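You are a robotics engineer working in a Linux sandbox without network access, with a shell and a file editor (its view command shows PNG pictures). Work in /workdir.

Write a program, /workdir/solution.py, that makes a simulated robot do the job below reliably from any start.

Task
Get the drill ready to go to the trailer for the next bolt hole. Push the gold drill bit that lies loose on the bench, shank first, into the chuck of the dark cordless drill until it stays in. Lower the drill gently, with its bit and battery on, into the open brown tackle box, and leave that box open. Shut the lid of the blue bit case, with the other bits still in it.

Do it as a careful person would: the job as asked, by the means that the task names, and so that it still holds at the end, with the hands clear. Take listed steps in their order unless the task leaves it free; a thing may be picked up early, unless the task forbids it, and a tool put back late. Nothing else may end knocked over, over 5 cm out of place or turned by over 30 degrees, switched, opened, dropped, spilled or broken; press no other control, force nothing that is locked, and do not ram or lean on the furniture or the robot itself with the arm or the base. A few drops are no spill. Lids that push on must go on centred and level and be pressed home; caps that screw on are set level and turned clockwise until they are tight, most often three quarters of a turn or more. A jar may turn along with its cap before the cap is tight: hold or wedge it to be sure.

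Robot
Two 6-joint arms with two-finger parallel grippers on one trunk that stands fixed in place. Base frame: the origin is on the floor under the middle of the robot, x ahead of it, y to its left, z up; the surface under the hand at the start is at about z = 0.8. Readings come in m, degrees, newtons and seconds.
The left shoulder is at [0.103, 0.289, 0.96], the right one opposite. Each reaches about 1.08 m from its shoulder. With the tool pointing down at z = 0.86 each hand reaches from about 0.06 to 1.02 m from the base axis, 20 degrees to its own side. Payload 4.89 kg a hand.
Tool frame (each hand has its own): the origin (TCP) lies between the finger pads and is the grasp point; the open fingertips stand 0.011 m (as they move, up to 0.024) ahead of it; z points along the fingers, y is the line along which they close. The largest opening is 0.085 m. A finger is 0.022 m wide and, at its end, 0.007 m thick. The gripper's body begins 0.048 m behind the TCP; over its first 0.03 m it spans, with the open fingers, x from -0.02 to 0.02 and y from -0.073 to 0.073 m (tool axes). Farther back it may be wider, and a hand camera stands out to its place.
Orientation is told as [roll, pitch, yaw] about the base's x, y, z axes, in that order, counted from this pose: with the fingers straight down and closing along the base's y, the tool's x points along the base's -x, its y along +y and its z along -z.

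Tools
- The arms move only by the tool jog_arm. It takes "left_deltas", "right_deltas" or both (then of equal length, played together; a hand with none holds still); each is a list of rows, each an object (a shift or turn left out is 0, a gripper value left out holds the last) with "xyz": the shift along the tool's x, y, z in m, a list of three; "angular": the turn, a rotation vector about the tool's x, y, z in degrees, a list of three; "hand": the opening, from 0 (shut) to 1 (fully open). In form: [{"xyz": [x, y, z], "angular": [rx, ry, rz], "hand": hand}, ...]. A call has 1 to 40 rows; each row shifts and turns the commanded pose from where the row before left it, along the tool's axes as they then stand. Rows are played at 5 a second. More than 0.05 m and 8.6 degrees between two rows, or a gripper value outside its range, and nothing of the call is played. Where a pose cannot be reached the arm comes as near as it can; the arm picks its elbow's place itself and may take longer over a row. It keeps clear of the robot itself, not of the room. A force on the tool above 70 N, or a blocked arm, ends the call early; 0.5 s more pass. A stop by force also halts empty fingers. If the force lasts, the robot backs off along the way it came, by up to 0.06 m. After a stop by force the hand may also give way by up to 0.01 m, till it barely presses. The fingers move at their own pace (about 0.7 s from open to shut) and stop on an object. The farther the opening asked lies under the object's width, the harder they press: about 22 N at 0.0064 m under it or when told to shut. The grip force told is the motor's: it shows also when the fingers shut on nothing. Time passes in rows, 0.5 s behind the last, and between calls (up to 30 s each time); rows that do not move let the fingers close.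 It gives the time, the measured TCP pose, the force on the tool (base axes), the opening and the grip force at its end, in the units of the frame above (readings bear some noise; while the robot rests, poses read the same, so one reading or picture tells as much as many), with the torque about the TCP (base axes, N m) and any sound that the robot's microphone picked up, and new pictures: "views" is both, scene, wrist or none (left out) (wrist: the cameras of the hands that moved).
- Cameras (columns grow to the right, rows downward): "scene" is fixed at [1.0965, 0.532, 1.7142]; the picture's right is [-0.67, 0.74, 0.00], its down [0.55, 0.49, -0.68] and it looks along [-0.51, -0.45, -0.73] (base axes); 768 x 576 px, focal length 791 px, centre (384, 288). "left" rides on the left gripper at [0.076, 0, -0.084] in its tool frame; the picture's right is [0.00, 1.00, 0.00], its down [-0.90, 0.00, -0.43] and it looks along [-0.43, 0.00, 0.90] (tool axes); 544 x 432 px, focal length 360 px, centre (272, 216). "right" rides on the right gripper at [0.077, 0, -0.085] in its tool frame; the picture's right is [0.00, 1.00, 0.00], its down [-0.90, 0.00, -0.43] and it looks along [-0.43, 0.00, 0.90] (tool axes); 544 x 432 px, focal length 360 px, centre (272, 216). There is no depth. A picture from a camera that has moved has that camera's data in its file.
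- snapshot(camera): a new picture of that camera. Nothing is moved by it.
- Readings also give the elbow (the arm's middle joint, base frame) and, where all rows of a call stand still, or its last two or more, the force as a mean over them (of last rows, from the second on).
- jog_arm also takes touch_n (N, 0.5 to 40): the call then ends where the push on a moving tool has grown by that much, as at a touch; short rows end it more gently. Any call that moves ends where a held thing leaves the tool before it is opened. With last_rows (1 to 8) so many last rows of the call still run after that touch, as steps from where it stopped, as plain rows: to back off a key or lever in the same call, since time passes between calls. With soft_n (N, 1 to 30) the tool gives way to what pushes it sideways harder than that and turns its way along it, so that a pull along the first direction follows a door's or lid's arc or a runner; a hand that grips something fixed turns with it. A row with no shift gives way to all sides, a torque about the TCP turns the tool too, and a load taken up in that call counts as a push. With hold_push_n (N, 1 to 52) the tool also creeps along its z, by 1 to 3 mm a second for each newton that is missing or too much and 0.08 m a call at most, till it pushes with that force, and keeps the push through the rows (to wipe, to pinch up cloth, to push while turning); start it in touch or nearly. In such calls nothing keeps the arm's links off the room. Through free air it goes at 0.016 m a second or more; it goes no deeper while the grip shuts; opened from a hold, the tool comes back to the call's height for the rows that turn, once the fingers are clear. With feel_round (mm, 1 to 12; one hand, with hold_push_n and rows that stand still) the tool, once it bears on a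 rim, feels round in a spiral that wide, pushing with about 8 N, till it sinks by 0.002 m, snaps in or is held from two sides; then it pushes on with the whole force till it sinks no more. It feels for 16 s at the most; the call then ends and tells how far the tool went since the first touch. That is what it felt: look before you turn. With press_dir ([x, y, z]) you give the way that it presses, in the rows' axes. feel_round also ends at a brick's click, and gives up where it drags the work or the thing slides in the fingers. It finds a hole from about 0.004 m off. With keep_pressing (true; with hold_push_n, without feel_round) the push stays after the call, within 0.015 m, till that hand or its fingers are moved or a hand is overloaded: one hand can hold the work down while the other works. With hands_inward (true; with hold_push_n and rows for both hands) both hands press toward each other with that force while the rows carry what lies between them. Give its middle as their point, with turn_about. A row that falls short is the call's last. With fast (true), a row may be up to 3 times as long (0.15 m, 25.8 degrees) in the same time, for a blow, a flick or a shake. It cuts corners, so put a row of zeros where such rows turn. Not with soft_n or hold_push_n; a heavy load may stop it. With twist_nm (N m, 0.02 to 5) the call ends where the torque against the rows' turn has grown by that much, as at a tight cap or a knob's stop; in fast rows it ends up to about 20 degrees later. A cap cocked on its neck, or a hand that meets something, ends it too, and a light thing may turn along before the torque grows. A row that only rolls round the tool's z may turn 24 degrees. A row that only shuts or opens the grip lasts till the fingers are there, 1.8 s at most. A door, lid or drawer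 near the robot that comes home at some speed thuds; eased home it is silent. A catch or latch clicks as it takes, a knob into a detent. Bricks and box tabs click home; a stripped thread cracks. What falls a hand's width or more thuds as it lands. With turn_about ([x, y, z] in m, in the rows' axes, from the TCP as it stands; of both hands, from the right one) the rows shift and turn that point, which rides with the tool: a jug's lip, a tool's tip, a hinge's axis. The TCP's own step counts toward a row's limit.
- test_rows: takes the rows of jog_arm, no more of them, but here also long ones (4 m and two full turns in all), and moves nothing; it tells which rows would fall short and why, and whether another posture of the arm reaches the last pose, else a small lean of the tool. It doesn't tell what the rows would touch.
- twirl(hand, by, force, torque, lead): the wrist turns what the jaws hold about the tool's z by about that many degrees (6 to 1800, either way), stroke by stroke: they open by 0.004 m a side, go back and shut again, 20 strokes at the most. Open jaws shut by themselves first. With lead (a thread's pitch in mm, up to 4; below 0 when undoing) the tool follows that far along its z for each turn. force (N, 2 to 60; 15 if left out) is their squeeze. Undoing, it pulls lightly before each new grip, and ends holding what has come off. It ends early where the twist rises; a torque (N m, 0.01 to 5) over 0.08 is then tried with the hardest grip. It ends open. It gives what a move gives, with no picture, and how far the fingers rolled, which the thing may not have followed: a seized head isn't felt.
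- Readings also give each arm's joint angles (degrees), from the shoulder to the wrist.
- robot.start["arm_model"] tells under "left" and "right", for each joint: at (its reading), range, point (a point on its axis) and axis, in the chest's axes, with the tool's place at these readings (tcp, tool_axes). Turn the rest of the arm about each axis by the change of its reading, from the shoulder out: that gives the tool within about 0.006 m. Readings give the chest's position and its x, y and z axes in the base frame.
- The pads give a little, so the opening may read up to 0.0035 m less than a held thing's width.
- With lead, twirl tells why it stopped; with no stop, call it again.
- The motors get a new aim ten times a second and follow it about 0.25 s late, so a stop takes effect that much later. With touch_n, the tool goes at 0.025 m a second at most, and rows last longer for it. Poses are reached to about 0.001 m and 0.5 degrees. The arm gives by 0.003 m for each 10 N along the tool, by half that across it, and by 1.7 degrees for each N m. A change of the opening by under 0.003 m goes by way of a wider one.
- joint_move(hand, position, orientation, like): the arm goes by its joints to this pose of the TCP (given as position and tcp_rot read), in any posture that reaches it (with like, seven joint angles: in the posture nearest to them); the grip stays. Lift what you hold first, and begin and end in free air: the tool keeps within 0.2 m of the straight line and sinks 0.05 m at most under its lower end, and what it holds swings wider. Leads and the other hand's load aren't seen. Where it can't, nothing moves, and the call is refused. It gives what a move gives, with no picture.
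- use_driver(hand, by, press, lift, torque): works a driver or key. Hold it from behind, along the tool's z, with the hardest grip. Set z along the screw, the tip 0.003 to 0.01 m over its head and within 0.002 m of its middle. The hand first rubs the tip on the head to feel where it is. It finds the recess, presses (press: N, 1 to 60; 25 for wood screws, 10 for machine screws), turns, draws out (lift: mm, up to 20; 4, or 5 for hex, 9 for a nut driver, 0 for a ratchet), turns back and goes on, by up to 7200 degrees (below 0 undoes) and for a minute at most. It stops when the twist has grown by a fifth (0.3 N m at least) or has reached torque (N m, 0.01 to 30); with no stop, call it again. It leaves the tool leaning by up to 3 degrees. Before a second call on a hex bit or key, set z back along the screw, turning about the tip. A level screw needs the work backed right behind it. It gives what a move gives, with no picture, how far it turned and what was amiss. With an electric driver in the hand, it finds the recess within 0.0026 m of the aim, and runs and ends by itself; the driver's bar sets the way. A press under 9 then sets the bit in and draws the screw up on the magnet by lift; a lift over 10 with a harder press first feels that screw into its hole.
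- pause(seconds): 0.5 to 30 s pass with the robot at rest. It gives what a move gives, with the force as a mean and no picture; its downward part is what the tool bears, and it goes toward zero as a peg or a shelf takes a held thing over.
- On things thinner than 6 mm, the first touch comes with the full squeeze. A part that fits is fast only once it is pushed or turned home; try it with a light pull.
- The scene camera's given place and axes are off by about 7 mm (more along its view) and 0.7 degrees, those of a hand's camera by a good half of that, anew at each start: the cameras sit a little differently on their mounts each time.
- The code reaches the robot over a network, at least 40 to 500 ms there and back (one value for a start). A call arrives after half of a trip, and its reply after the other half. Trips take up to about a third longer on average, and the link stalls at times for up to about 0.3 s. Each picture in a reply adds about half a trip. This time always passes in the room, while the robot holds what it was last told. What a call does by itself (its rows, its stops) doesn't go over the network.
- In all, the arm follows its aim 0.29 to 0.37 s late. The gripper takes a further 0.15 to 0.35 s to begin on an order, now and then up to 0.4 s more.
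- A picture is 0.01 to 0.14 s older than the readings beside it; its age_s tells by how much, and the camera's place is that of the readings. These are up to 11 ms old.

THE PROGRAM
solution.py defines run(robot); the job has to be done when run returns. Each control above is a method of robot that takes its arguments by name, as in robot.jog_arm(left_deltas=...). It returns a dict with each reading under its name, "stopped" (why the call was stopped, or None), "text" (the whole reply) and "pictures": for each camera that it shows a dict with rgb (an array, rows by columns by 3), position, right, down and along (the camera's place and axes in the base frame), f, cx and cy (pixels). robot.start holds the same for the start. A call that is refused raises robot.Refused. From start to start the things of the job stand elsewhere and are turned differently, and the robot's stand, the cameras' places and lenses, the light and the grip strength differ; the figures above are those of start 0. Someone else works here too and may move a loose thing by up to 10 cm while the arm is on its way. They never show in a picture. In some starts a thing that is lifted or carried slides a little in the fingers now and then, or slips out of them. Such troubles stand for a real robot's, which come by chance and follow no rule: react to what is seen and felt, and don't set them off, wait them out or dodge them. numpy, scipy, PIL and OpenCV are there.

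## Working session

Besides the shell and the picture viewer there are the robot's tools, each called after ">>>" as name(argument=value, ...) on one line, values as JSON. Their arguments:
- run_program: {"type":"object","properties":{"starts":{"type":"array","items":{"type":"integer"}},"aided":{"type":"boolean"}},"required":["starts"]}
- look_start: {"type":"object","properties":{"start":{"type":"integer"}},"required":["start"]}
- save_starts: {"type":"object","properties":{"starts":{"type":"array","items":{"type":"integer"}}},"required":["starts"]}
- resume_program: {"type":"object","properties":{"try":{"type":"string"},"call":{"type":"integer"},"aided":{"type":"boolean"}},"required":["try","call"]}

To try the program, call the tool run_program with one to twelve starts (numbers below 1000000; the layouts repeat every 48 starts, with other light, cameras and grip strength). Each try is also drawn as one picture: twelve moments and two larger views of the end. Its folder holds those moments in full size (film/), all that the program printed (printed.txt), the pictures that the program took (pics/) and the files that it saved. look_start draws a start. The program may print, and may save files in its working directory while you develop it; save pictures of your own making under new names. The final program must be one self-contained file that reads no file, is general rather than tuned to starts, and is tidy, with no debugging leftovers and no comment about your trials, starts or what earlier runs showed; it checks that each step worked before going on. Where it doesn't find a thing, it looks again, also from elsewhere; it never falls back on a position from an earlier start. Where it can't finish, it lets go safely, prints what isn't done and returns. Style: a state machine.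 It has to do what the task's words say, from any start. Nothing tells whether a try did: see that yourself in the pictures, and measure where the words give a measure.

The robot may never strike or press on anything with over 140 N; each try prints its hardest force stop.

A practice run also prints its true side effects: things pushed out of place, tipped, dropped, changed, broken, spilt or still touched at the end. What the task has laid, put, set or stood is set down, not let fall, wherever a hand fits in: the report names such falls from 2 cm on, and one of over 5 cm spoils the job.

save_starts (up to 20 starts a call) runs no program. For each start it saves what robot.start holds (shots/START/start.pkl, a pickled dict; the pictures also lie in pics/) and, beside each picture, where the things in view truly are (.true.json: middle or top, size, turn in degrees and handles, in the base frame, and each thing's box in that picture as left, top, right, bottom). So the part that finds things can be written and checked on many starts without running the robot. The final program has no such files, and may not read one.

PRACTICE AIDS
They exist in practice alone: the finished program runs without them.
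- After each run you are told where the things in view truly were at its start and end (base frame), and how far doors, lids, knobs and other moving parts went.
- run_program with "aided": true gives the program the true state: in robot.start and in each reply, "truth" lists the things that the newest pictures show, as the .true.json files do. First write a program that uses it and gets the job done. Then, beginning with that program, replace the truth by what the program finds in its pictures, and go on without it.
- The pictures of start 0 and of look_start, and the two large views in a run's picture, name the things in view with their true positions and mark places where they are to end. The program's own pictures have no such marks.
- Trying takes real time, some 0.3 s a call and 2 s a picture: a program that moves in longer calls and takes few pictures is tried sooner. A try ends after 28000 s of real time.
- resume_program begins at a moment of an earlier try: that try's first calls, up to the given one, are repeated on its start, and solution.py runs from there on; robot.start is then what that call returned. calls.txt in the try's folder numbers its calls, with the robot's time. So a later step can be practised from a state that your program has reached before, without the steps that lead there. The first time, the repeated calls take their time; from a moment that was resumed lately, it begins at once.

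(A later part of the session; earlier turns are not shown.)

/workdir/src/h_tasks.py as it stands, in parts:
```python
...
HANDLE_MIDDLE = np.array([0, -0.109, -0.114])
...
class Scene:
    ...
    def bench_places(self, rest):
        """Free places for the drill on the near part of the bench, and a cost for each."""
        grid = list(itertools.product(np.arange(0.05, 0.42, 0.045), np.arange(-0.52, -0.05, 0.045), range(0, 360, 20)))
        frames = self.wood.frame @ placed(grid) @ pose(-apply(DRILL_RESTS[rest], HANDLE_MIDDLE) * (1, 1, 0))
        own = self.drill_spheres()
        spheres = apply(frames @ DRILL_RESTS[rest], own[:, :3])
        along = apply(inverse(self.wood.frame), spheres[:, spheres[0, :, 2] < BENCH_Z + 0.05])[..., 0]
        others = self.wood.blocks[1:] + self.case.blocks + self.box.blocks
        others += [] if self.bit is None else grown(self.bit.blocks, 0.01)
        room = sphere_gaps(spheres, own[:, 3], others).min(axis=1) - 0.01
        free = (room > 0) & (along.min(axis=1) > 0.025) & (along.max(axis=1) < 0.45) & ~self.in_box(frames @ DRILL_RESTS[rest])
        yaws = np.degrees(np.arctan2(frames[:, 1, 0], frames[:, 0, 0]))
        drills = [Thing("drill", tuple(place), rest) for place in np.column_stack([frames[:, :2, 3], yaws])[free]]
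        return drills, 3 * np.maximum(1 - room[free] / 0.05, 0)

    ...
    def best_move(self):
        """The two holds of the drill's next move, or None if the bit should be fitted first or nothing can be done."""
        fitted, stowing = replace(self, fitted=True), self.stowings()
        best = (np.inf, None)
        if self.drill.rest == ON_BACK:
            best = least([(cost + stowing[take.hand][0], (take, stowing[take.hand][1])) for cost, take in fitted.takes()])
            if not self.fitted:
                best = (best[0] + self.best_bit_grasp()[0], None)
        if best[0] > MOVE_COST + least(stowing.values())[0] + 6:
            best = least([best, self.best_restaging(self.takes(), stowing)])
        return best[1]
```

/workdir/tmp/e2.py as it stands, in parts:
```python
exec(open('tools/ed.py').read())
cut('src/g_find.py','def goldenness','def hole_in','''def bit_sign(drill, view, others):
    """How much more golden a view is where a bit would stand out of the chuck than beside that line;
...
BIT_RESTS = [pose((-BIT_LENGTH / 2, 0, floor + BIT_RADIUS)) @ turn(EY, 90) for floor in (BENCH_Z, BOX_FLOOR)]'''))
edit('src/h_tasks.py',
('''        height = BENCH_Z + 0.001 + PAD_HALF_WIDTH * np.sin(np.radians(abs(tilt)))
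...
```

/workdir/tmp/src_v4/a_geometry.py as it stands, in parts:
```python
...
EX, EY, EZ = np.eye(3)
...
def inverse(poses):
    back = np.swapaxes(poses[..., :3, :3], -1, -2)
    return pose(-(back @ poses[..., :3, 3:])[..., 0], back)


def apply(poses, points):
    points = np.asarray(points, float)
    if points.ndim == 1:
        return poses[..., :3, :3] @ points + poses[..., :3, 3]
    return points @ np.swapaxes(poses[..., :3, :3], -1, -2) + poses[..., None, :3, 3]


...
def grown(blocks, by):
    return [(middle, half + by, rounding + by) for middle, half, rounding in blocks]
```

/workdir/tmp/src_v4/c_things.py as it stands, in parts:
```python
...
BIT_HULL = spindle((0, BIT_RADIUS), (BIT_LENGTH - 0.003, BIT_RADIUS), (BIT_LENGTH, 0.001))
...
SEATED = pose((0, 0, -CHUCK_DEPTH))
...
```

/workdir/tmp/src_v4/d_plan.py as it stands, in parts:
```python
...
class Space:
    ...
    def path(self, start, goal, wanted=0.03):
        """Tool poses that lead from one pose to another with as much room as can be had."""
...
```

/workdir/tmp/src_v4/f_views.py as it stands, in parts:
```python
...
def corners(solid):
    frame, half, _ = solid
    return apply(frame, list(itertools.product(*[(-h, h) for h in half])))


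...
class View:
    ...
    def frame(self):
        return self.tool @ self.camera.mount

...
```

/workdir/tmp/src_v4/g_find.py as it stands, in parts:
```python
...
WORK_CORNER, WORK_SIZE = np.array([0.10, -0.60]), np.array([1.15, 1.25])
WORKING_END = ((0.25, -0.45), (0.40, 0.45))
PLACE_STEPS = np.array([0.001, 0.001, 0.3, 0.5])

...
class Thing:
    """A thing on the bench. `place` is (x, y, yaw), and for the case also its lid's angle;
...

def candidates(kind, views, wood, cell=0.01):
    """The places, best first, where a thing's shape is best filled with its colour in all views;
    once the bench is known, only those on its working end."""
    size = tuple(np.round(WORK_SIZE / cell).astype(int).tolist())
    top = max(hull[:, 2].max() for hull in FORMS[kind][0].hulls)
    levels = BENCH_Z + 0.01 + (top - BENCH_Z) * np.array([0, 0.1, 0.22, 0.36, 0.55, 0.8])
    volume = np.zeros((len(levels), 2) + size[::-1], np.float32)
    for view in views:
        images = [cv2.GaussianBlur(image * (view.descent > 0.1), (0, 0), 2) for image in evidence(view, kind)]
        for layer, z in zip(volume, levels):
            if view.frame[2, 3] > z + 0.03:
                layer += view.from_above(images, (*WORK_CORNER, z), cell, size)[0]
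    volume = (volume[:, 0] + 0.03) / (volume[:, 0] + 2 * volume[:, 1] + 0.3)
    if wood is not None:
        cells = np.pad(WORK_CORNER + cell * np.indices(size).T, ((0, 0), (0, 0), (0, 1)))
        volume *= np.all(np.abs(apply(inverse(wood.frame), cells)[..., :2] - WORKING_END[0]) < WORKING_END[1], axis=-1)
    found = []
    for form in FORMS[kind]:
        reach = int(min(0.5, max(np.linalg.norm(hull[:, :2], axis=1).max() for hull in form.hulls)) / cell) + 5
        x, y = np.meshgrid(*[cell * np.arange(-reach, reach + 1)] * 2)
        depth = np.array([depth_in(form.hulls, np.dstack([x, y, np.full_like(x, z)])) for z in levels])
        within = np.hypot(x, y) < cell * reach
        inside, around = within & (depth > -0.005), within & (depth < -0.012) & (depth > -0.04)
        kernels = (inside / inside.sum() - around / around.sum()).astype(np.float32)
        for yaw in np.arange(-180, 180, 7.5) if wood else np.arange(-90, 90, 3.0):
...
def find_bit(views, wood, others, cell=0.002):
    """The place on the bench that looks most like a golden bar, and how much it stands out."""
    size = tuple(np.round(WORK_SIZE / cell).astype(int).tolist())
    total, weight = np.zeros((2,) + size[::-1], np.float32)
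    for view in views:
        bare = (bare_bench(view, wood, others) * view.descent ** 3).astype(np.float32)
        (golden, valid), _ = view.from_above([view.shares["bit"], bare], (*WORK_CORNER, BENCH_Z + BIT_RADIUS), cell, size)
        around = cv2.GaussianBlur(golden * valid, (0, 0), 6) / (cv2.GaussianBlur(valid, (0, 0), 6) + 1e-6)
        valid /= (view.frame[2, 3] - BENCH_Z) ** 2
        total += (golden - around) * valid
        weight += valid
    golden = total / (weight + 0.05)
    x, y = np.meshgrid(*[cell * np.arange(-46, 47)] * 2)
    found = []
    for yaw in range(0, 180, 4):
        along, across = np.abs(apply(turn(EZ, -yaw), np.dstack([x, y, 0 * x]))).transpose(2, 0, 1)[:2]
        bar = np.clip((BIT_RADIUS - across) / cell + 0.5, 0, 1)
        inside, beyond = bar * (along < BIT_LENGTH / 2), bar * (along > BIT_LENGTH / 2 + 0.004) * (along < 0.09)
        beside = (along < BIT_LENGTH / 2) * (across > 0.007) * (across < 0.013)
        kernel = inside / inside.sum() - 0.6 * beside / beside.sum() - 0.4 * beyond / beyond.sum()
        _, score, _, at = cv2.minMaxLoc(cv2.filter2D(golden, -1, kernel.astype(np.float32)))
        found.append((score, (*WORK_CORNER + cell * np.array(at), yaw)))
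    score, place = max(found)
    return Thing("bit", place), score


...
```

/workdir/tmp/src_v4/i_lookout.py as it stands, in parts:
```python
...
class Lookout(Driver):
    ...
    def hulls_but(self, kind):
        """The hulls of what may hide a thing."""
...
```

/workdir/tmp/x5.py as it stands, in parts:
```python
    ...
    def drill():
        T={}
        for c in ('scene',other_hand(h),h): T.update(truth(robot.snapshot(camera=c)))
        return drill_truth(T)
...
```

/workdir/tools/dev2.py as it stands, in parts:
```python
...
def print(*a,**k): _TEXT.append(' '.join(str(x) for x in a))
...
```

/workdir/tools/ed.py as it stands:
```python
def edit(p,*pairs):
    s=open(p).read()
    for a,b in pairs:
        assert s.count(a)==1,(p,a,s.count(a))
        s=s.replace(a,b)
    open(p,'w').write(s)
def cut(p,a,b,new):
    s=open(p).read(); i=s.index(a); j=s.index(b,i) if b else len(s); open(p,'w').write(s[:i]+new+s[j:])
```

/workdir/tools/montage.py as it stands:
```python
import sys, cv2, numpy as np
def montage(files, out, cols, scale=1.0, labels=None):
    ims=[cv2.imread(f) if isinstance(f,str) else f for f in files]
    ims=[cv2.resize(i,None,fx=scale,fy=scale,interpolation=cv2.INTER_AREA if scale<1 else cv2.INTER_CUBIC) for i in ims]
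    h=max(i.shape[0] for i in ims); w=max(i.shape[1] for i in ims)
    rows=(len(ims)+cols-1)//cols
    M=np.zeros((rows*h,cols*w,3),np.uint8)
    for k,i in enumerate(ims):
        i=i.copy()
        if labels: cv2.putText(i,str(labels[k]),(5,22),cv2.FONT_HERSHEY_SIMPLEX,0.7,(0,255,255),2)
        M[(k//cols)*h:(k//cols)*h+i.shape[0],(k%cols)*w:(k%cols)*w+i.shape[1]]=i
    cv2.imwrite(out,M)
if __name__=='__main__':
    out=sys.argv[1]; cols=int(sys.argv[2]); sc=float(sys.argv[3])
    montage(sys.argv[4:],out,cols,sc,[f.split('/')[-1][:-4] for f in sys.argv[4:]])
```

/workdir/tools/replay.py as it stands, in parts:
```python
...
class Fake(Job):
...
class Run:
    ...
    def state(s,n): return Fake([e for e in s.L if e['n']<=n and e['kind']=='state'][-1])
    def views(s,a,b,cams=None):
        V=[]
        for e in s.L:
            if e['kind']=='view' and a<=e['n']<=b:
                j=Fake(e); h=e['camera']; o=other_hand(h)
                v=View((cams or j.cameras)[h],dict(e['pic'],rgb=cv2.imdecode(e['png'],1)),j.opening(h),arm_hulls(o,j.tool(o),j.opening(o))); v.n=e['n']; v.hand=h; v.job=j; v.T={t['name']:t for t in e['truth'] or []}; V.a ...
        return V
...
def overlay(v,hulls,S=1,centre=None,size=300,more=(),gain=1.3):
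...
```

```bash
cd /workdir && cat src/f_views.py
```

```text
# ======================================================================================
# Pictures: their geometry, and what each pixel's colour says about the surface it shows.
# ======================================================================================

SURFACES = ("floor", "bench", "box", "case", "drill", "wood")
# For each surface: log of green, of red over green and of blue over green, then their spreads.
TINTS = np.array([(5.18, 0.032, -0.063, 0.22, 0.018, 0.022),
                  (4.76, 0.076, -0.124, 0.21, 0.026, 0.036),
                  (4.41, 0.128, -0.118, 0.23, 0.020, 0.031),
                  (4.57, -0.170, 0.010, 0.26, 0.070, 0.060),
                  (4.40, 0.001, -0.006, 0.30, 0.023, 0.038),
                  (4.81, 0.157, -0.336, 0.33, 0.013, 0.034)], np.float32)
BLACK_LEVEL = np.array([-11.9, -15.6, -2.0], np.float32)


def tints(rgb, blur):
    logs = np.log(np.maximum(cv2.GaussianBlur(rgb.astype(np.float32), (0, 0), blur) - BLACK_LEVEL, 12))
    return np.stack([logs[..., 1], logs[..., 0] - logs[..., 1], logs[..., 2] - logs[..., 1]], axis=-1)


def likelihoods(tint):
    """How well a tint suits each surface, along a new first axis."""
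    return np.stack([(1 + (tint - row[:3]) ** 2 @ (0.25 / row[3:] ** 2)) ** -3.5 / row[3:].prod() for row in TINTS])


def colour_cast(views):
    """The shift of tint under which the views of one camera suit the surfaces best."""
    seen = np.vstack([view.tint[::12, ::12][view.hidden[::12, ::12] == 0] for view in views])
    best = np.zeros(3, np.float32)
    for step in (0.018, 0.004):
        casts = [best + step * np.float32([0, a, b]) for a, b in itertools.product(range(-4, 5), repeat=2)]
        best = max(casts, key=lambda cast: np.log(likelihoods(seen - cast).sum(axis=0) + 20).sum())
    return best


def grey(rgb, blur):
    return cv2.GaussianBlur(rgb.astype(np.float32).mean(axis=2), (0, 0), blur) + 10


def sample(image, pixels):
    return map_coordinates(image, [pixels[..., 1], pixels[..., 0]], order=1, mode="nearest")


def peak_of(values, steps):
    """For each row of values, the step at the middle of its highest peak."""
    weights = np.maximum(values - 0.6 * values.max(axis=1, keepdims=True), 0) + 1e-9
    weights *= np.abs(steps - steps[values.argmax(axis=1), None]) < 3
    return weights @ steps / weights.sum(axis=1)


def corners(solid):
    frame, half, _ = solid
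    return apply(frame, list(itertools.product(*[(-h, h) for h in half])))


def finger_hulls(tool, opening):
    half, tip = opening / 2, fingertip(opening)
    rim = ((half - 0.002, tip), (half + 0.012, tip), (half - 0.002, -0.07), (half + 0.04, -0.05))
    return [apply(tool, [(x, side * y, z) for x in (-0.013, 0.0125) for y, z in rim]) for side in (-1, 1)]


def arm_hulls(hand, tool, opening):
    return finger_hulls(tool, opening) + [corners(solid) for solid in arm_blocks(hand, tool)[:-1]]


class Camera:
    """How a hand's camera sits on its tool, and its colour cast."""

    def __init__(self):
        self.mount, self.cast = CAMERA_MOUNT, np.zeros(3, np.float32)


class View:
    """A hand camera's picture. `hidden` marks where the robot itself is in the way."""

    def __init__(self, camera, picture, opening, in_the_way):
        self.camera, self.rgb = camera, np.asarray(picture["rgb"], np.uint8)
        axes = np.column_stack([picture[key] for key in ("right", "down", "along")])
        self.tool = pose(picture["position"], Rotation.from_matrix(axes).as_matrix()) @ inverse(CAMERA_MOUNT)
        self.focal, self.middle = picture["f"], np.array([picture["cx"], picture["cy"]]) - 0.5
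        self.size = np.array(self.rgb.shape[1::-1])
        self.tint = tints(self.rgb, 1.0)
        self.robot_hulls = finger_hulls(self.tool, opening) + in_the_way

    @property
    def frame(self):
        return self.tool @ self.camera.mount

    def hidden(self):
        return self.mask(self.robot_hulls)

    def shares(self):
        """For each surface, how likely each pixel is to show it."""
        likely = likelihoods(self.tint - self.camera.cast)
        likely[0] += 1
        tint = tints(self.rgb, 0.6) - self.camera.cast
        golden = np.clip((0.25 * tint[..., 0] - tint[..., 2] - 1.28) / 0.3, 0, 1)
        return dict(zip(SURFACES, likely / likely.sum(axis=0)), bit=golden)

    def project(self, points):
        """The pixels of points; those behind the camera land far outside the picture."""
        seen = apply(inverse(self.frame), points)
        return self.middle + self.focal * seen[..., :2] / np.maximum(seen[..., 2:], 1e-5)

    def shows(self, pixels, border=2):
        return np.all((pixels >= border) & (pixels <= self.size - 1 - border), axis=-1)

    def rays(self, pixels):
        flat = (np.asarray(pixels, float) - self.middle) / self.focal
        return unit(np.concatenate([flat, np.ones_like(flat[..., :1])], axis=-1) @ self.frame[:3, :3].T)

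    def on_level(self, pixels, z):
        """Where the rays of pixels meet the level plane at a height."""
        rays, origin = self.rays(pixels), self.frame[:3, 3]
        return origin + rays * (z - origin[2]) / np.minimum(rays[..., 2:], -1e-3)

    def mask(self, hulls, shrink=1):
        """The pixels that hulls cover, in the picture shrunk by a factor."""
        mask, back = np.zeros(self.size[::-1] // shrink, np.uint8), inverse(self.frame)
        for hull in hulls:
            seen = apply(back, hull)
            ahead, behind = seen[seen[:, 2] > 0.02], seen[seen[:, 2] <= 0.02]
            if len(ahead):
                share = (ahead[:, None, 2:] - 0.02) / (ahead[:, None, 2:] - behind[:, 2:])
                seen = np.vstack([ahead, (ahead[:, None] + share * (behind - ahead[:, None])).reshape(-1, 3)])
                pixels = (self.middle + 0.5 + self.focal * seen[:, :2] / seen[:, 2:]) / shrink - 0.5
                cv2.fillConvexPoly(mask, cv2.convexHull(np.round(pixels * 8).astype(np.int32)), 1, shift=3)
        return mask

    def from_above(self, images, corner, cell, size):
        """Images of this view laid onto the level plane through a corner, and the warp that does so."""
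        plan = np.column_stack([(cell, 0, 0, 0), (0, cell, 0, 0), (*corner, 1)])
        lens = np.column_stack([self.focal * EX, self.focal * EY, (*self.middle, 1), np.zeros(3)])
        warp = lens @ inverse(self.frame) @ plan
        return [cv2.warpPerspective(image, warp, size, flags=cv2.WARP_INVERSE_MAP + cv2.INTER_LINEAR)
                for image in images], warp

    def descent(self):
        """For each pixel, the sine of the angle at which its ray goes down."""
        return -self.rays(np.indices(self.size).T)[..., 2].astype(np.float32)


# ======================================================================================
# Calibration of the hand cameras.
# ======================================================================================

MOUNT_ERROR = np.array([0.003, 0.003, 0.005, 0.35, 0.35, 0.35])
STRIP_X, STRIP_Y, STRIP_Z, STRIP_ASIDE = 0.011, (0.0435, 0.04855), (-0.0262, 0.0075), -0.0007


class Calibration:
    """Finds how the cameras truly sit: from the bright strips on the open fingers, and from the
    pattern of the bench top as seen from several sides."""

    def __init__(self, cameras):
        self.cameras, self.values = list(cameras), np.zeros(12)
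        self.strips, self.patterns, self.matches = [], [], []

    def add_fingers(self, views):
        """Takes in one camera's views with fully open fingers: blended, they keep the fingers and blur the rest."""
        view, image = views[0], np.mean([np.log(grey(view.rgb, 0.8)) for view in views], axis=0)
        (inner, outer), (near, far) = STRIP_Y, STRIP_Z
        edges = ([(inner, z, -1, 0) for z in np.linspace(near + 0.003, far - 0.002, 10)]
                 + [(outer, z, 1, 0) for z in np.linspace(near + 0.003, far - 0.009, 8)]
                 + [(y, near, 0, -1) for y in np.linspace(inner + 0.0015, outer - 0.0015, 5)])
        points = apply(view.tool, [(STRIP_X, side * y + STRIP_ASIDE, z) for side in (-1, 1) for y, z, _, _ in edges])
        outward = np.array([(0, side * y, z) for side in (-1, 1) for _, _, y, z in edges]) @ view.tool[:3, :3].T
        along = np.cross(outward, view.tool[:3, 0])
        shifts = np.array(list(itertools.product(np.arange(-0.015, 0.0151, 0.001), repeat=3)))[:, None]
        inside, outside = (sample(image, view.project(points + k * outward + shifts)) for k in (-0.0012, 0.0012))
        contrast = np.minimum(inside - outside, 0.6).mean(axis=1)
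        if contrast.max() > 0.25:
            spots = points + shifts[contrast.argmax()]
            pixels = view.project(spots)
            normals = unit(view.project(spots + 1e-4 * along) - pixels)[:, ::-1] * (1, -1)
            normals *= np.sign(np.sum(normals * (view.project(spots + 1e-4 * outward) - pixels), axis=1))[:, None]
            steps = np.arange(-6.5, 6.6, 0.25)
            profiles = sample(np.exp(image), pixels[:, None] + steps[:, None] * normals[:, None])
            pixels += peak_of(profiles[:, :-4] - profiles[:, 4:], steps[2:-2])[:, None] * normals
            self.strips.append((view, points, along, pixels))

    def add_bench(self, view, bare):
        """Takes in a view, with a mask of where it shows the bare bench top."""
        (flat, valid), warp = view.from_above([np.log(grey(view.rgb, 0.6)), bare & (view.descent > 0.62)],
                                              (0.15, -0.55, BENCH_Z), 0.0015, (700, 740))
        pattern = cv2.GaussianBlur(flat, (0, 0), 1.3) - cv2.GaussianBlur(flat, (0, 0), 4)
        valid = cv2.erode(valid, np.ones((27, 27), np.uint8), borderValue=0)
        for earlier, other, also, other_warp in self.patterns[:10]:
            cells = self.same_spots(pattern, other, valid & also)
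            if len(cells):
                self.matches.append((view, cv2.perspectiveTransform(cells[:, :1], warp)[:, 0],
                                     earlier, cv2.perspectiveTransform(cells[:, 1:], other_warp)[:, 0]))
        self.patterns.append((view, pattern, valid, warp))

    @staticmethod
    def same_spots(one, other, valid):
        """Pairs of cells that show the same spot in two patterns."""
        spots = cv2.goodFeaturesToTrack(one, 40, 0.02, 14, mask=valid, blockSize=15) if valid.any() else None
        pairs = []
        for x, y in [] if spots is None else spots[:, 0].astype(int):
            likeness = cv2.matchTemplate(cv2.getRectSubPix(other, (45, 45), (int(x), int(y))),
                                         one[y - 12:y + 13, x - 12:x + 13], cv2.TM_CCOEFF_NORMED)
            _, best, _, (u, v) = cv2.minMaxLoc(likeness)
            if best > 0.75 and 0 < u < 20 and 0 < v < 20:
                near = likeness[v - 1:v + 2, u - 1:u + 2].astype(float)
                slope = np.array([near[1, 2] - near[1, 0], near[2, 1] - near[0, 1]]) / 2
                cross = (near[2, 2] + near[0, 0] - near[0, 2] - near[2, 0]) / 4
                bend = -np.array([[near[1, 2] + near[1, 0] - 2 * best, cross],
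                                  [cross, near[2, 1] + near[0, 1] - 2 * best]])
                if np.linalg.eigvalsh(bend)[0] > 0.015:
                    pairs.append([(x, y), (x + u - 10, y + v - 10) + np.linalg.solve(bend, slope)])
        return np.array(pairs, float)

    def misfits(self, values):
        for camera, own in zip(self.cameras, values.reshape(2, 6) * MOUNT_ERROR):
            camera.mount = CAMERA_MOUNT @ nudge(own)
        misfits = [0.7 * values]
        for view, points, along, pixels in self.strips:
            expected = view.project(points)
            way, off = unit(view.project(points + 1e-4 * along) - expected), pixels - expected
            misfits.append((off[:, 0] * way[:, 1] - off[:, 1] * way[:, 0]) / 0.3)
        for one, pixels, other, others in self.matches:
            apart = one.on_level(pixels, BENCH_Z) - other.on_level(others, BENCH_Z)
            misfits.append(apart[:, :2].ravel() / (0.0003 * np.sqrt(4 + len(apart))))
        return np.concatenate(misfits)

    def solve(self):
        self.values = least_squares(self.misfits, self.values, loss="soft_l1", max_nfev=25).x
        self.misfits(self.values)
```

```bash
cd /workdir && cat > tmp/d3.py <<'EOF'
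exec(open('/workdir/tools/replay.py').read())
R=Run('038_start44'); j=R.state(57); j0=R.state(83)
V=R.views(0,32,j.cameras)+R.views(33,57,j.cameras)
true=Thing('bit',(0.442,-0.102,26))
ims=[overlay(v,[],S=2,centre=apply(true.frame,0.058*EZ),size=300,more=[]) for v in V]
ims+=[overlay(v,j0.scene.bit.hulls,S=2,centre=apply(j0.scene.bit.frame,0.058*EZ),size=300) for v in V[:3]]
montage(ims,'tmp/m.png',5,labels=[v.hand+str(v.n) for v in V+V[:3]])
print(apply(inverse(j.scene.wood.frame),j0.scene.bit.frame[:3,3]),apply(inverse(j.scene.wood.frame),apply(true.frame,0.058*EZ)))
EOF
python tmp/d3.py
```

```text
[ 0.76 -0.07  0.8 ] [ 0.06 -0.23  0.8 ]
```

View /workdir/tmp/m.png

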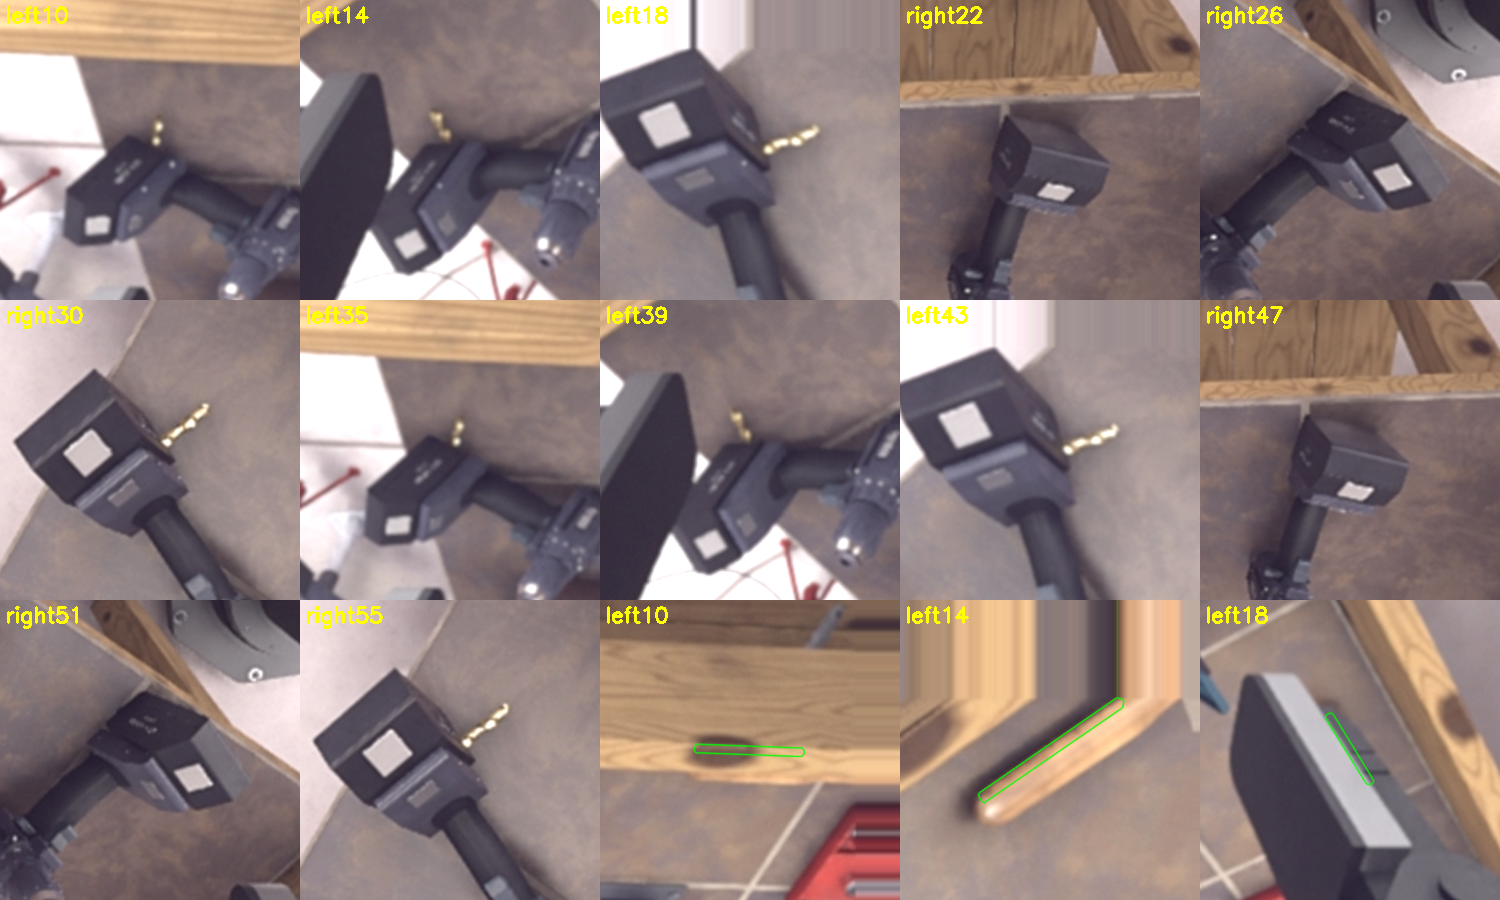

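```bash
cd /workdir && python - <<'EOF'
import sys; sys.path.insert(0,'tools')
from ed import *
edit('src/g_find.py',
("WORKING_END = ((0.25, -0.45), (0.40, 0.45))\n",""),
('''def candidates(kind, views, wood, cell=0.01):''','''def working_end(wood, cell, size):
    """The cells of the floor plan that lie on the end of the bench where the work is done."""
    cells = np.pad(WORK_CORNER + cell * np.indices(size).T, ((0, 0), (0, 0), (0, 1)))
    return np.all(np.abs(apply(inverse(wood.frame), cells)[..., :2] - (0.25, -0.45)) < (0.40, 0.45), axis=-1)


def candidates(kind, views, wood, cell=0.01):'''),
('''    if wood is not None:
        cells = np.pad(WORK_CORNER + cell * np.indices(size).T, ((0, 0), (0, 0), (0, 1)))
        volume *= np.all(np.abs(apply(inverse(wood.frame), cells)[..., :2] - WORKING_END[0]) < WORKING_END[1], axis=-1)
''','''    volume *= 1 if wood is None else working_end(wood, cell, size)
'''),
("    golden = total / (weight + 0.05)\n","    golden = total / (weight + 0.05) * working_end(wood, cell, size)\n"))
EOF
cat > tmp/d4.py <<'EOF'
exec(open('/workdir/tools/replay.py').read())
for d in sys.argv[1:]:
    R=Run(d.split('/')[1]); st=[e for e in R.L if e['kind']=='state']; out=[]
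    for a,b in zip(st,st[1:]):
        if a['name']=='survey' and b['name']=='decide' and len(out)<3:
            j=Fake(b)
            if j.scene is None or j.load is not None: continue
            V=R.views(a['n'],b['n'],j.cameras); others=j.hulls_but('bit')+[apply(j.scene.drill.frame@SEATED,BIT_HULL)]
            bit,s=find_bit(V,j.scene.wood,others)
            w=lambda t: np.round(apply(inverse(j.scene.wood.frame)@t.frame,0.058*EZ)[:2],2)
            if j.scene.fitted: out.append('F %.2f %s'%(s,w(bit)))
            else:
                b2,s2=find_bit(V,j.scene.wood,others+[corners(grown(bit.blocks,0.012)[0])]); out.append('T %.2f / %.2f %s'%(s,s2,w(b2)))
    print(d,' | '.join(out),flush=True)
EOF
(python tmp/d4.py runs/038*/ runs/032*/ > tmp/o1.txt 2>&1 &) ; python tmp/d4.py runs/037*/ runs/024*/ > tmp/o2.txt 2>&1; sleep 5; cat tmp/o1.txt tmp/o2.txt
```

```text
runs/038_start40/ T 0.41 / 0.19 [ 0.61 -0.37] | T 0.44 / 0.19 [ 0.61 -0.37] | T 0.42 / 0.18 [ 0.61 -0.37]
runs/038_start41/ T 0.46 / 0.17 [-0.   -0.39] | T 0.45 / 0.17 [ 0.61 -0.37] | T 0.44 / 0.17 [ 0.61 -0.37]
runs/038_start42/ T 0.47 / 0.17 [-0.   -0.35] | T 0.47 / 0.17 [-0.   -0.36] | T 0.47 / 0.17 [-0.   -0.35]
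runs/038_start43/ T 0.51 / 0.19 [ 0.61 -0.6 ] | T 0.48 / 0.19 [ 0.61 -0.6 ] | T 0.47 / 0.20 [ 0.56 -0.69]
runs/038_start44/ T 0.18 / 0.16 [ 0.61 -0.37] | T 0.16 / 0.16 [ 0.61 -0.37] | T 0.17 / 0.16 [ 0.61 -0.37]
runs/038_start45/ T 0.46 / 0.14 [-0.   -0.35] | T 0.44 / 0.14 [ 0.61 -0.6 ] | T 0.45 / 0.16 [ 0.62 -0.74]
runs/032_start15/ T 0.47 / 0.15 [ 0.61 -0.69] | F 0.13 [ 0.61 -0.37] | F 0.16 [ 0.61 -0.69]
runs/032_start16/ T 0.48 / 0.15 [ 0.61 -0.37] | T 0.44 / 0.16 [ 0.61 -0.37] | F 0.16 [ 0.61 -0.37]
runs/032_start17/ T 0.49 / 0.19 [ 0.61 -0.37] | T 0.49 / 0.16 [ 0.61 -0.37] | F 0.16 [ 0.61 -0.37]
runs/032_start18/ T 0.51 / 0.18 [ 0.61 -0.37] | T 0.45 / 0.18 [ 0.61 -0.61] | F 0.18 [ 0.61 -0.37]
runs/032_start19/ T 0.44 / 0.16 [ 0.5  -0.69] | T 0.45 / 0.16 [ 0.5  -0.69] | F 0.16 [ 0.31 -0.64]
runs/032_start20/ T 0.46 / 0.17 [ 0.61 -0.37] | F 0.17 [ 0.61 -0.37] | F 0.17 [ 0.61 -0.37]
runs/032_start21/ T 0.45 / 0.14 [ 0.61 -0.37] | F 0.17 [ 0.61 -0.37] | F 0.14 [ 0.61 -0.6 ]
runs/032_start22/ T 0.45 / 0.16 [ 0.61 -0.6 ] | T 0.46 / 0.16 [ 0.61 -0.61] | F 0.15 [ 0.61 -0.62]
runs/032_start23/ T 0.41 / 0.20 [ 0.61 -0.61] | T 0.39 / 0.20 [ 0.61 -0.61] | F 0.21 [ 0.61 -0.6 ]
runs/032_start24/ T 0.46 / 0.17 [ 0.61 -0.61] | T 0.47 / 0.17 [ 0.61 -0.6 ] | F 0.16 [ 0.61 -0.6 ]
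runs/037_start23/ T 0.41 / 0.20 [ 0.61 -0.61] | F 0.20 [ 0.61 -0.61] | F 0.19 [ 0.61 -0.6 ]
runs/037_start26/ T 0.45 / 0.18 [ 0.61 -0.61] | T 0.43 / 0.18 [ 0.61 -0.61] | F 0.18 [ 0.61 -0.61]
runs/037_start27/ T 0.47 / 0.18 [ 0.61 -0.74] | T 0.46 / 0.20 [ 0.62 -0.74] | F 0.17 [ 0.61 -0.37]
runs/037_start29/ T 0.44 / 0.17 [-0.   -0.39] | T 0.41 / 0.18 [ 0.61 -0.7 ] | F 0.19 [ 0.61 -0.71]
runs/037_start31/ T 0.45 / 0.19 [ 0.61 -0.6 ] | T 0.45 / 0.18 [ 0.61 -0.6 ] | F 0.19 [ 0.61 -0.6 ]
runs/037_start32/ T 0.44 / 0.15 [ 0.61 -0.74] | F 0.14 [ 0.51 -0.69] | F 0.15 [ 0.49 -0.69]
runs/037_start34/ T 0.48 / 0.15 [ 0.61 -0.37] | T 0.49 / 0.14 [ 0.61 -0.71] | T 0.49 / 0.17 [ 0.61 -0.37]
runs/037_start35/ T 0.48 / 0.16 [-0.   -0.41] | T 0.48 / 0.16 [-0.   -0.08] | F 0.17 [-0.   -0.35]
runs/037_start36/ T 0.51 / 0.15 [ 0.61 -0.74] | T 0.51 / 0.14 [-0.   -0.39] | F 0.16 [ 0.61 -0.37]
runs/037_start37/ T 0.50 / 0.16 [ 0.61 -0.61] | T 0.49 / 0.17 [-0.   -0.33] | F 0.16 [-0.   -0.33]
runs/037_start38/ T 0.50 / 0.20 [ 0.61 -0.61] | T 0.42 / 0.17 [-0.   -0.34] | F 0.17 [-0.   -0.35]
runs/037_start39/ T 0.43 / 0.15 [ 0.61 -0.74] | T 0.40 / 0.15 [ 0.61 -0.7 ] | T 0.41 / 0.17 [ 0.61 -0.6 ]
runs/024_start25/ T 0.46 / 0.15 [-0.   -0.34] | T 0.45 / 0.16 [ 0.31 -0.49] | T 0.46 / 0.16 [ 0.31 -0.49]
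runs/024_start28/ T 0.46 / 0.15 [ 0.61 -0.7 ] | T 0.46 / 0.15 [ 0.61 -0.37] | T 0.44 / 0.15 [ 0.61 -0.37]
runs/024_start30/ T 0.44 / 0.18 [ 0.61 -0.61]
runs/024_start33/ T 0.47 / 0.15 [ 0.61 -0.61] | T 0.47 / 0.15 [ 0.61 -0.61] | T 0.47 / 0.16 [ 0.61 -0.37]
runs/024_start7/ T 0.47 / 0.17 [ 0.61 -0.37] | T 0.52 / 0.16 [ 0.61 -0.37] | T 0.52 / 0.16 [ 0.62 -0.71]
runs/024_start8/ T 0.46 / 0.18 [ 0.61 -0.6 ] | F 0.20 [ 0.62 -0.74] | F 0.20 [ 0.61 -0.61]
```

```bash
cd /workdir && python - <<'EOF'
import sys; sys.path.insert(0,'tools')
from ed import *
edit('src/h_tasks.py',
('''        """Free places for the drill on the near part of the bench, and a cost for each."""''',
'''        """Free places for the drill on the near part of the bench, and a cost for each. A loose bit
        that is not seen is taken to lie under the drill."""'''),
('''        others += [] if self.bit is None else grown(self.bit.blocks, 0.01)
''','''        if not self.fitted:
            others += grown(self.drill.blocks, 0.02) if self.bit is None else grown(self.bit.blocks, 0.01)
'''))
EOF
cat > tmp/d5.py <<'EOF'
exec(open('/workdir/tools/replay.py').read())
import time
for d in sys.argv[1:]:
    R=Run(d.split('/')[1]); e=[e for e in R.L if e['kind']=='state' and e['name']=='decide'][-1 if 'start44' in d else 0]; j=Fake(e)
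    S=replace(j.scene,bit=None); t=time.time(); m=S.best_move(); W=inverse(S.wood.frame)
    print(d,'rest',S.drill.rest,len(S.bench_places(0)[0]),None if m is None else (m[0].hand,apply(W@S.drill.frame,HANDLE_MIDDLE)[:2],apply(W@m[1].drill.frame,HANDLE_MIDDLE)[:2]),'%.0f s'%(time.time()-t),flush=True)
EOF
python tmp/d5.py runs/038_start44/ runs/037*/ runs/032*/ 2>&1
```

```text
runs/038_start44/ rest 0 52 ('left', array([ 0.11, -0.27]), array([ 0.18, -0.12])) 3 s
runs/037_start23/ rest 0 88 ('left', array([ 0.23, -0.35]), array([ 0.09, -0.21])) 3 s
runs/037_start26/ rest 0 21 None 3 s
runs/037_start27/ rest 0 33 ('left', array([ 0.26, -0.22]), array([ 0.14, -0.12])) 3 s
runs/037_start29/ rest 0 274 ('left', array([ 0.21, -0.09]), array([ 0.14, -0.3 ])) 4 s
runs/037_start31/ rest 0 149 ('left', array([ 0.28, -0.17]), array([ 0.14, -0.39])) 4 s
runs/037_start32/ rest 0 30 ('left', array([ 0.27, -0.24]), array([ 0.14, -0.12])) 4 s
runs/037_start34/ rest 0 135 ('left', array([ 0.28, -0.34]), array([ 0.14, -0.16])) 3 s
runs/037_start35/ rest 0 86 ('left', array([ 0.15, -0.16]), array([ 0.14, -0.39])) 4 s
runs/037_start36/ rest 0 101 ('left', array([ 0.14, -0.29]), array([ 0.28, -0.21])) 4 s
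runs/037_start37/ rest 0 40 ('left', array([ 0.27, -0.33]), array([ 0.14, -0.12])) 3 s
runs/037_start38/ rest 0 180 ('left', array([ 0.2, -0.4]), array([ 0.14, -0.16])) 4 s
runs/037_start39/ rest 0 79 ('left', array([ 0.23, -0.32]), array([ 0.14, -0.12])) 4 s
runs/032_start15/ rest 0 29 ('left', array([ 0.18, -0.16]), array([ 0.14, -0.3 ])) 5 s
runs/032_start16/ rest 0 69 ('left', array([ 0.18, -0.28]), array([ 0.18, -0.12])) 4 s
runs/032_start17/ rest 0 284 ('left', array([ 0.38, -0.41]), array([ 0.14, -0.25])) 4 s
runs/032_start18/ rest 0 69 ('left', array([ 0.18, -0.18]), array([ 0.32, -0.21])) 6 s
runs/032_start19/ rest 0 171 ('left', array([ 0.3 , -0.24]), array([ 0.14, -0.34])) 4 s
runs/032_start20/ rest 0 22 ('right', array([ 0.17, -0.19]), array([ 0.27, -0.16])) 5 s
runs/032_start21/ rest 0 158 ('right', array([ 0.26, -0.42]), array([ 0.19, -0.16])) 4 s
runs/032_start22/ rest 0 85 ('left', array([ 0.22, -0.13]), array([ 0.18, -0.3 ])) 3 s
runs/032_start23/ rest 0 88 ('left', array([ 0.23, -0.35]), array([ 0.1 , -0.21])) 3 s
runs/032_start24/ rest 0 88 ('left', array([ 0.32, -0.16]), array([ 0.1 , -0.34])) 4 s
```

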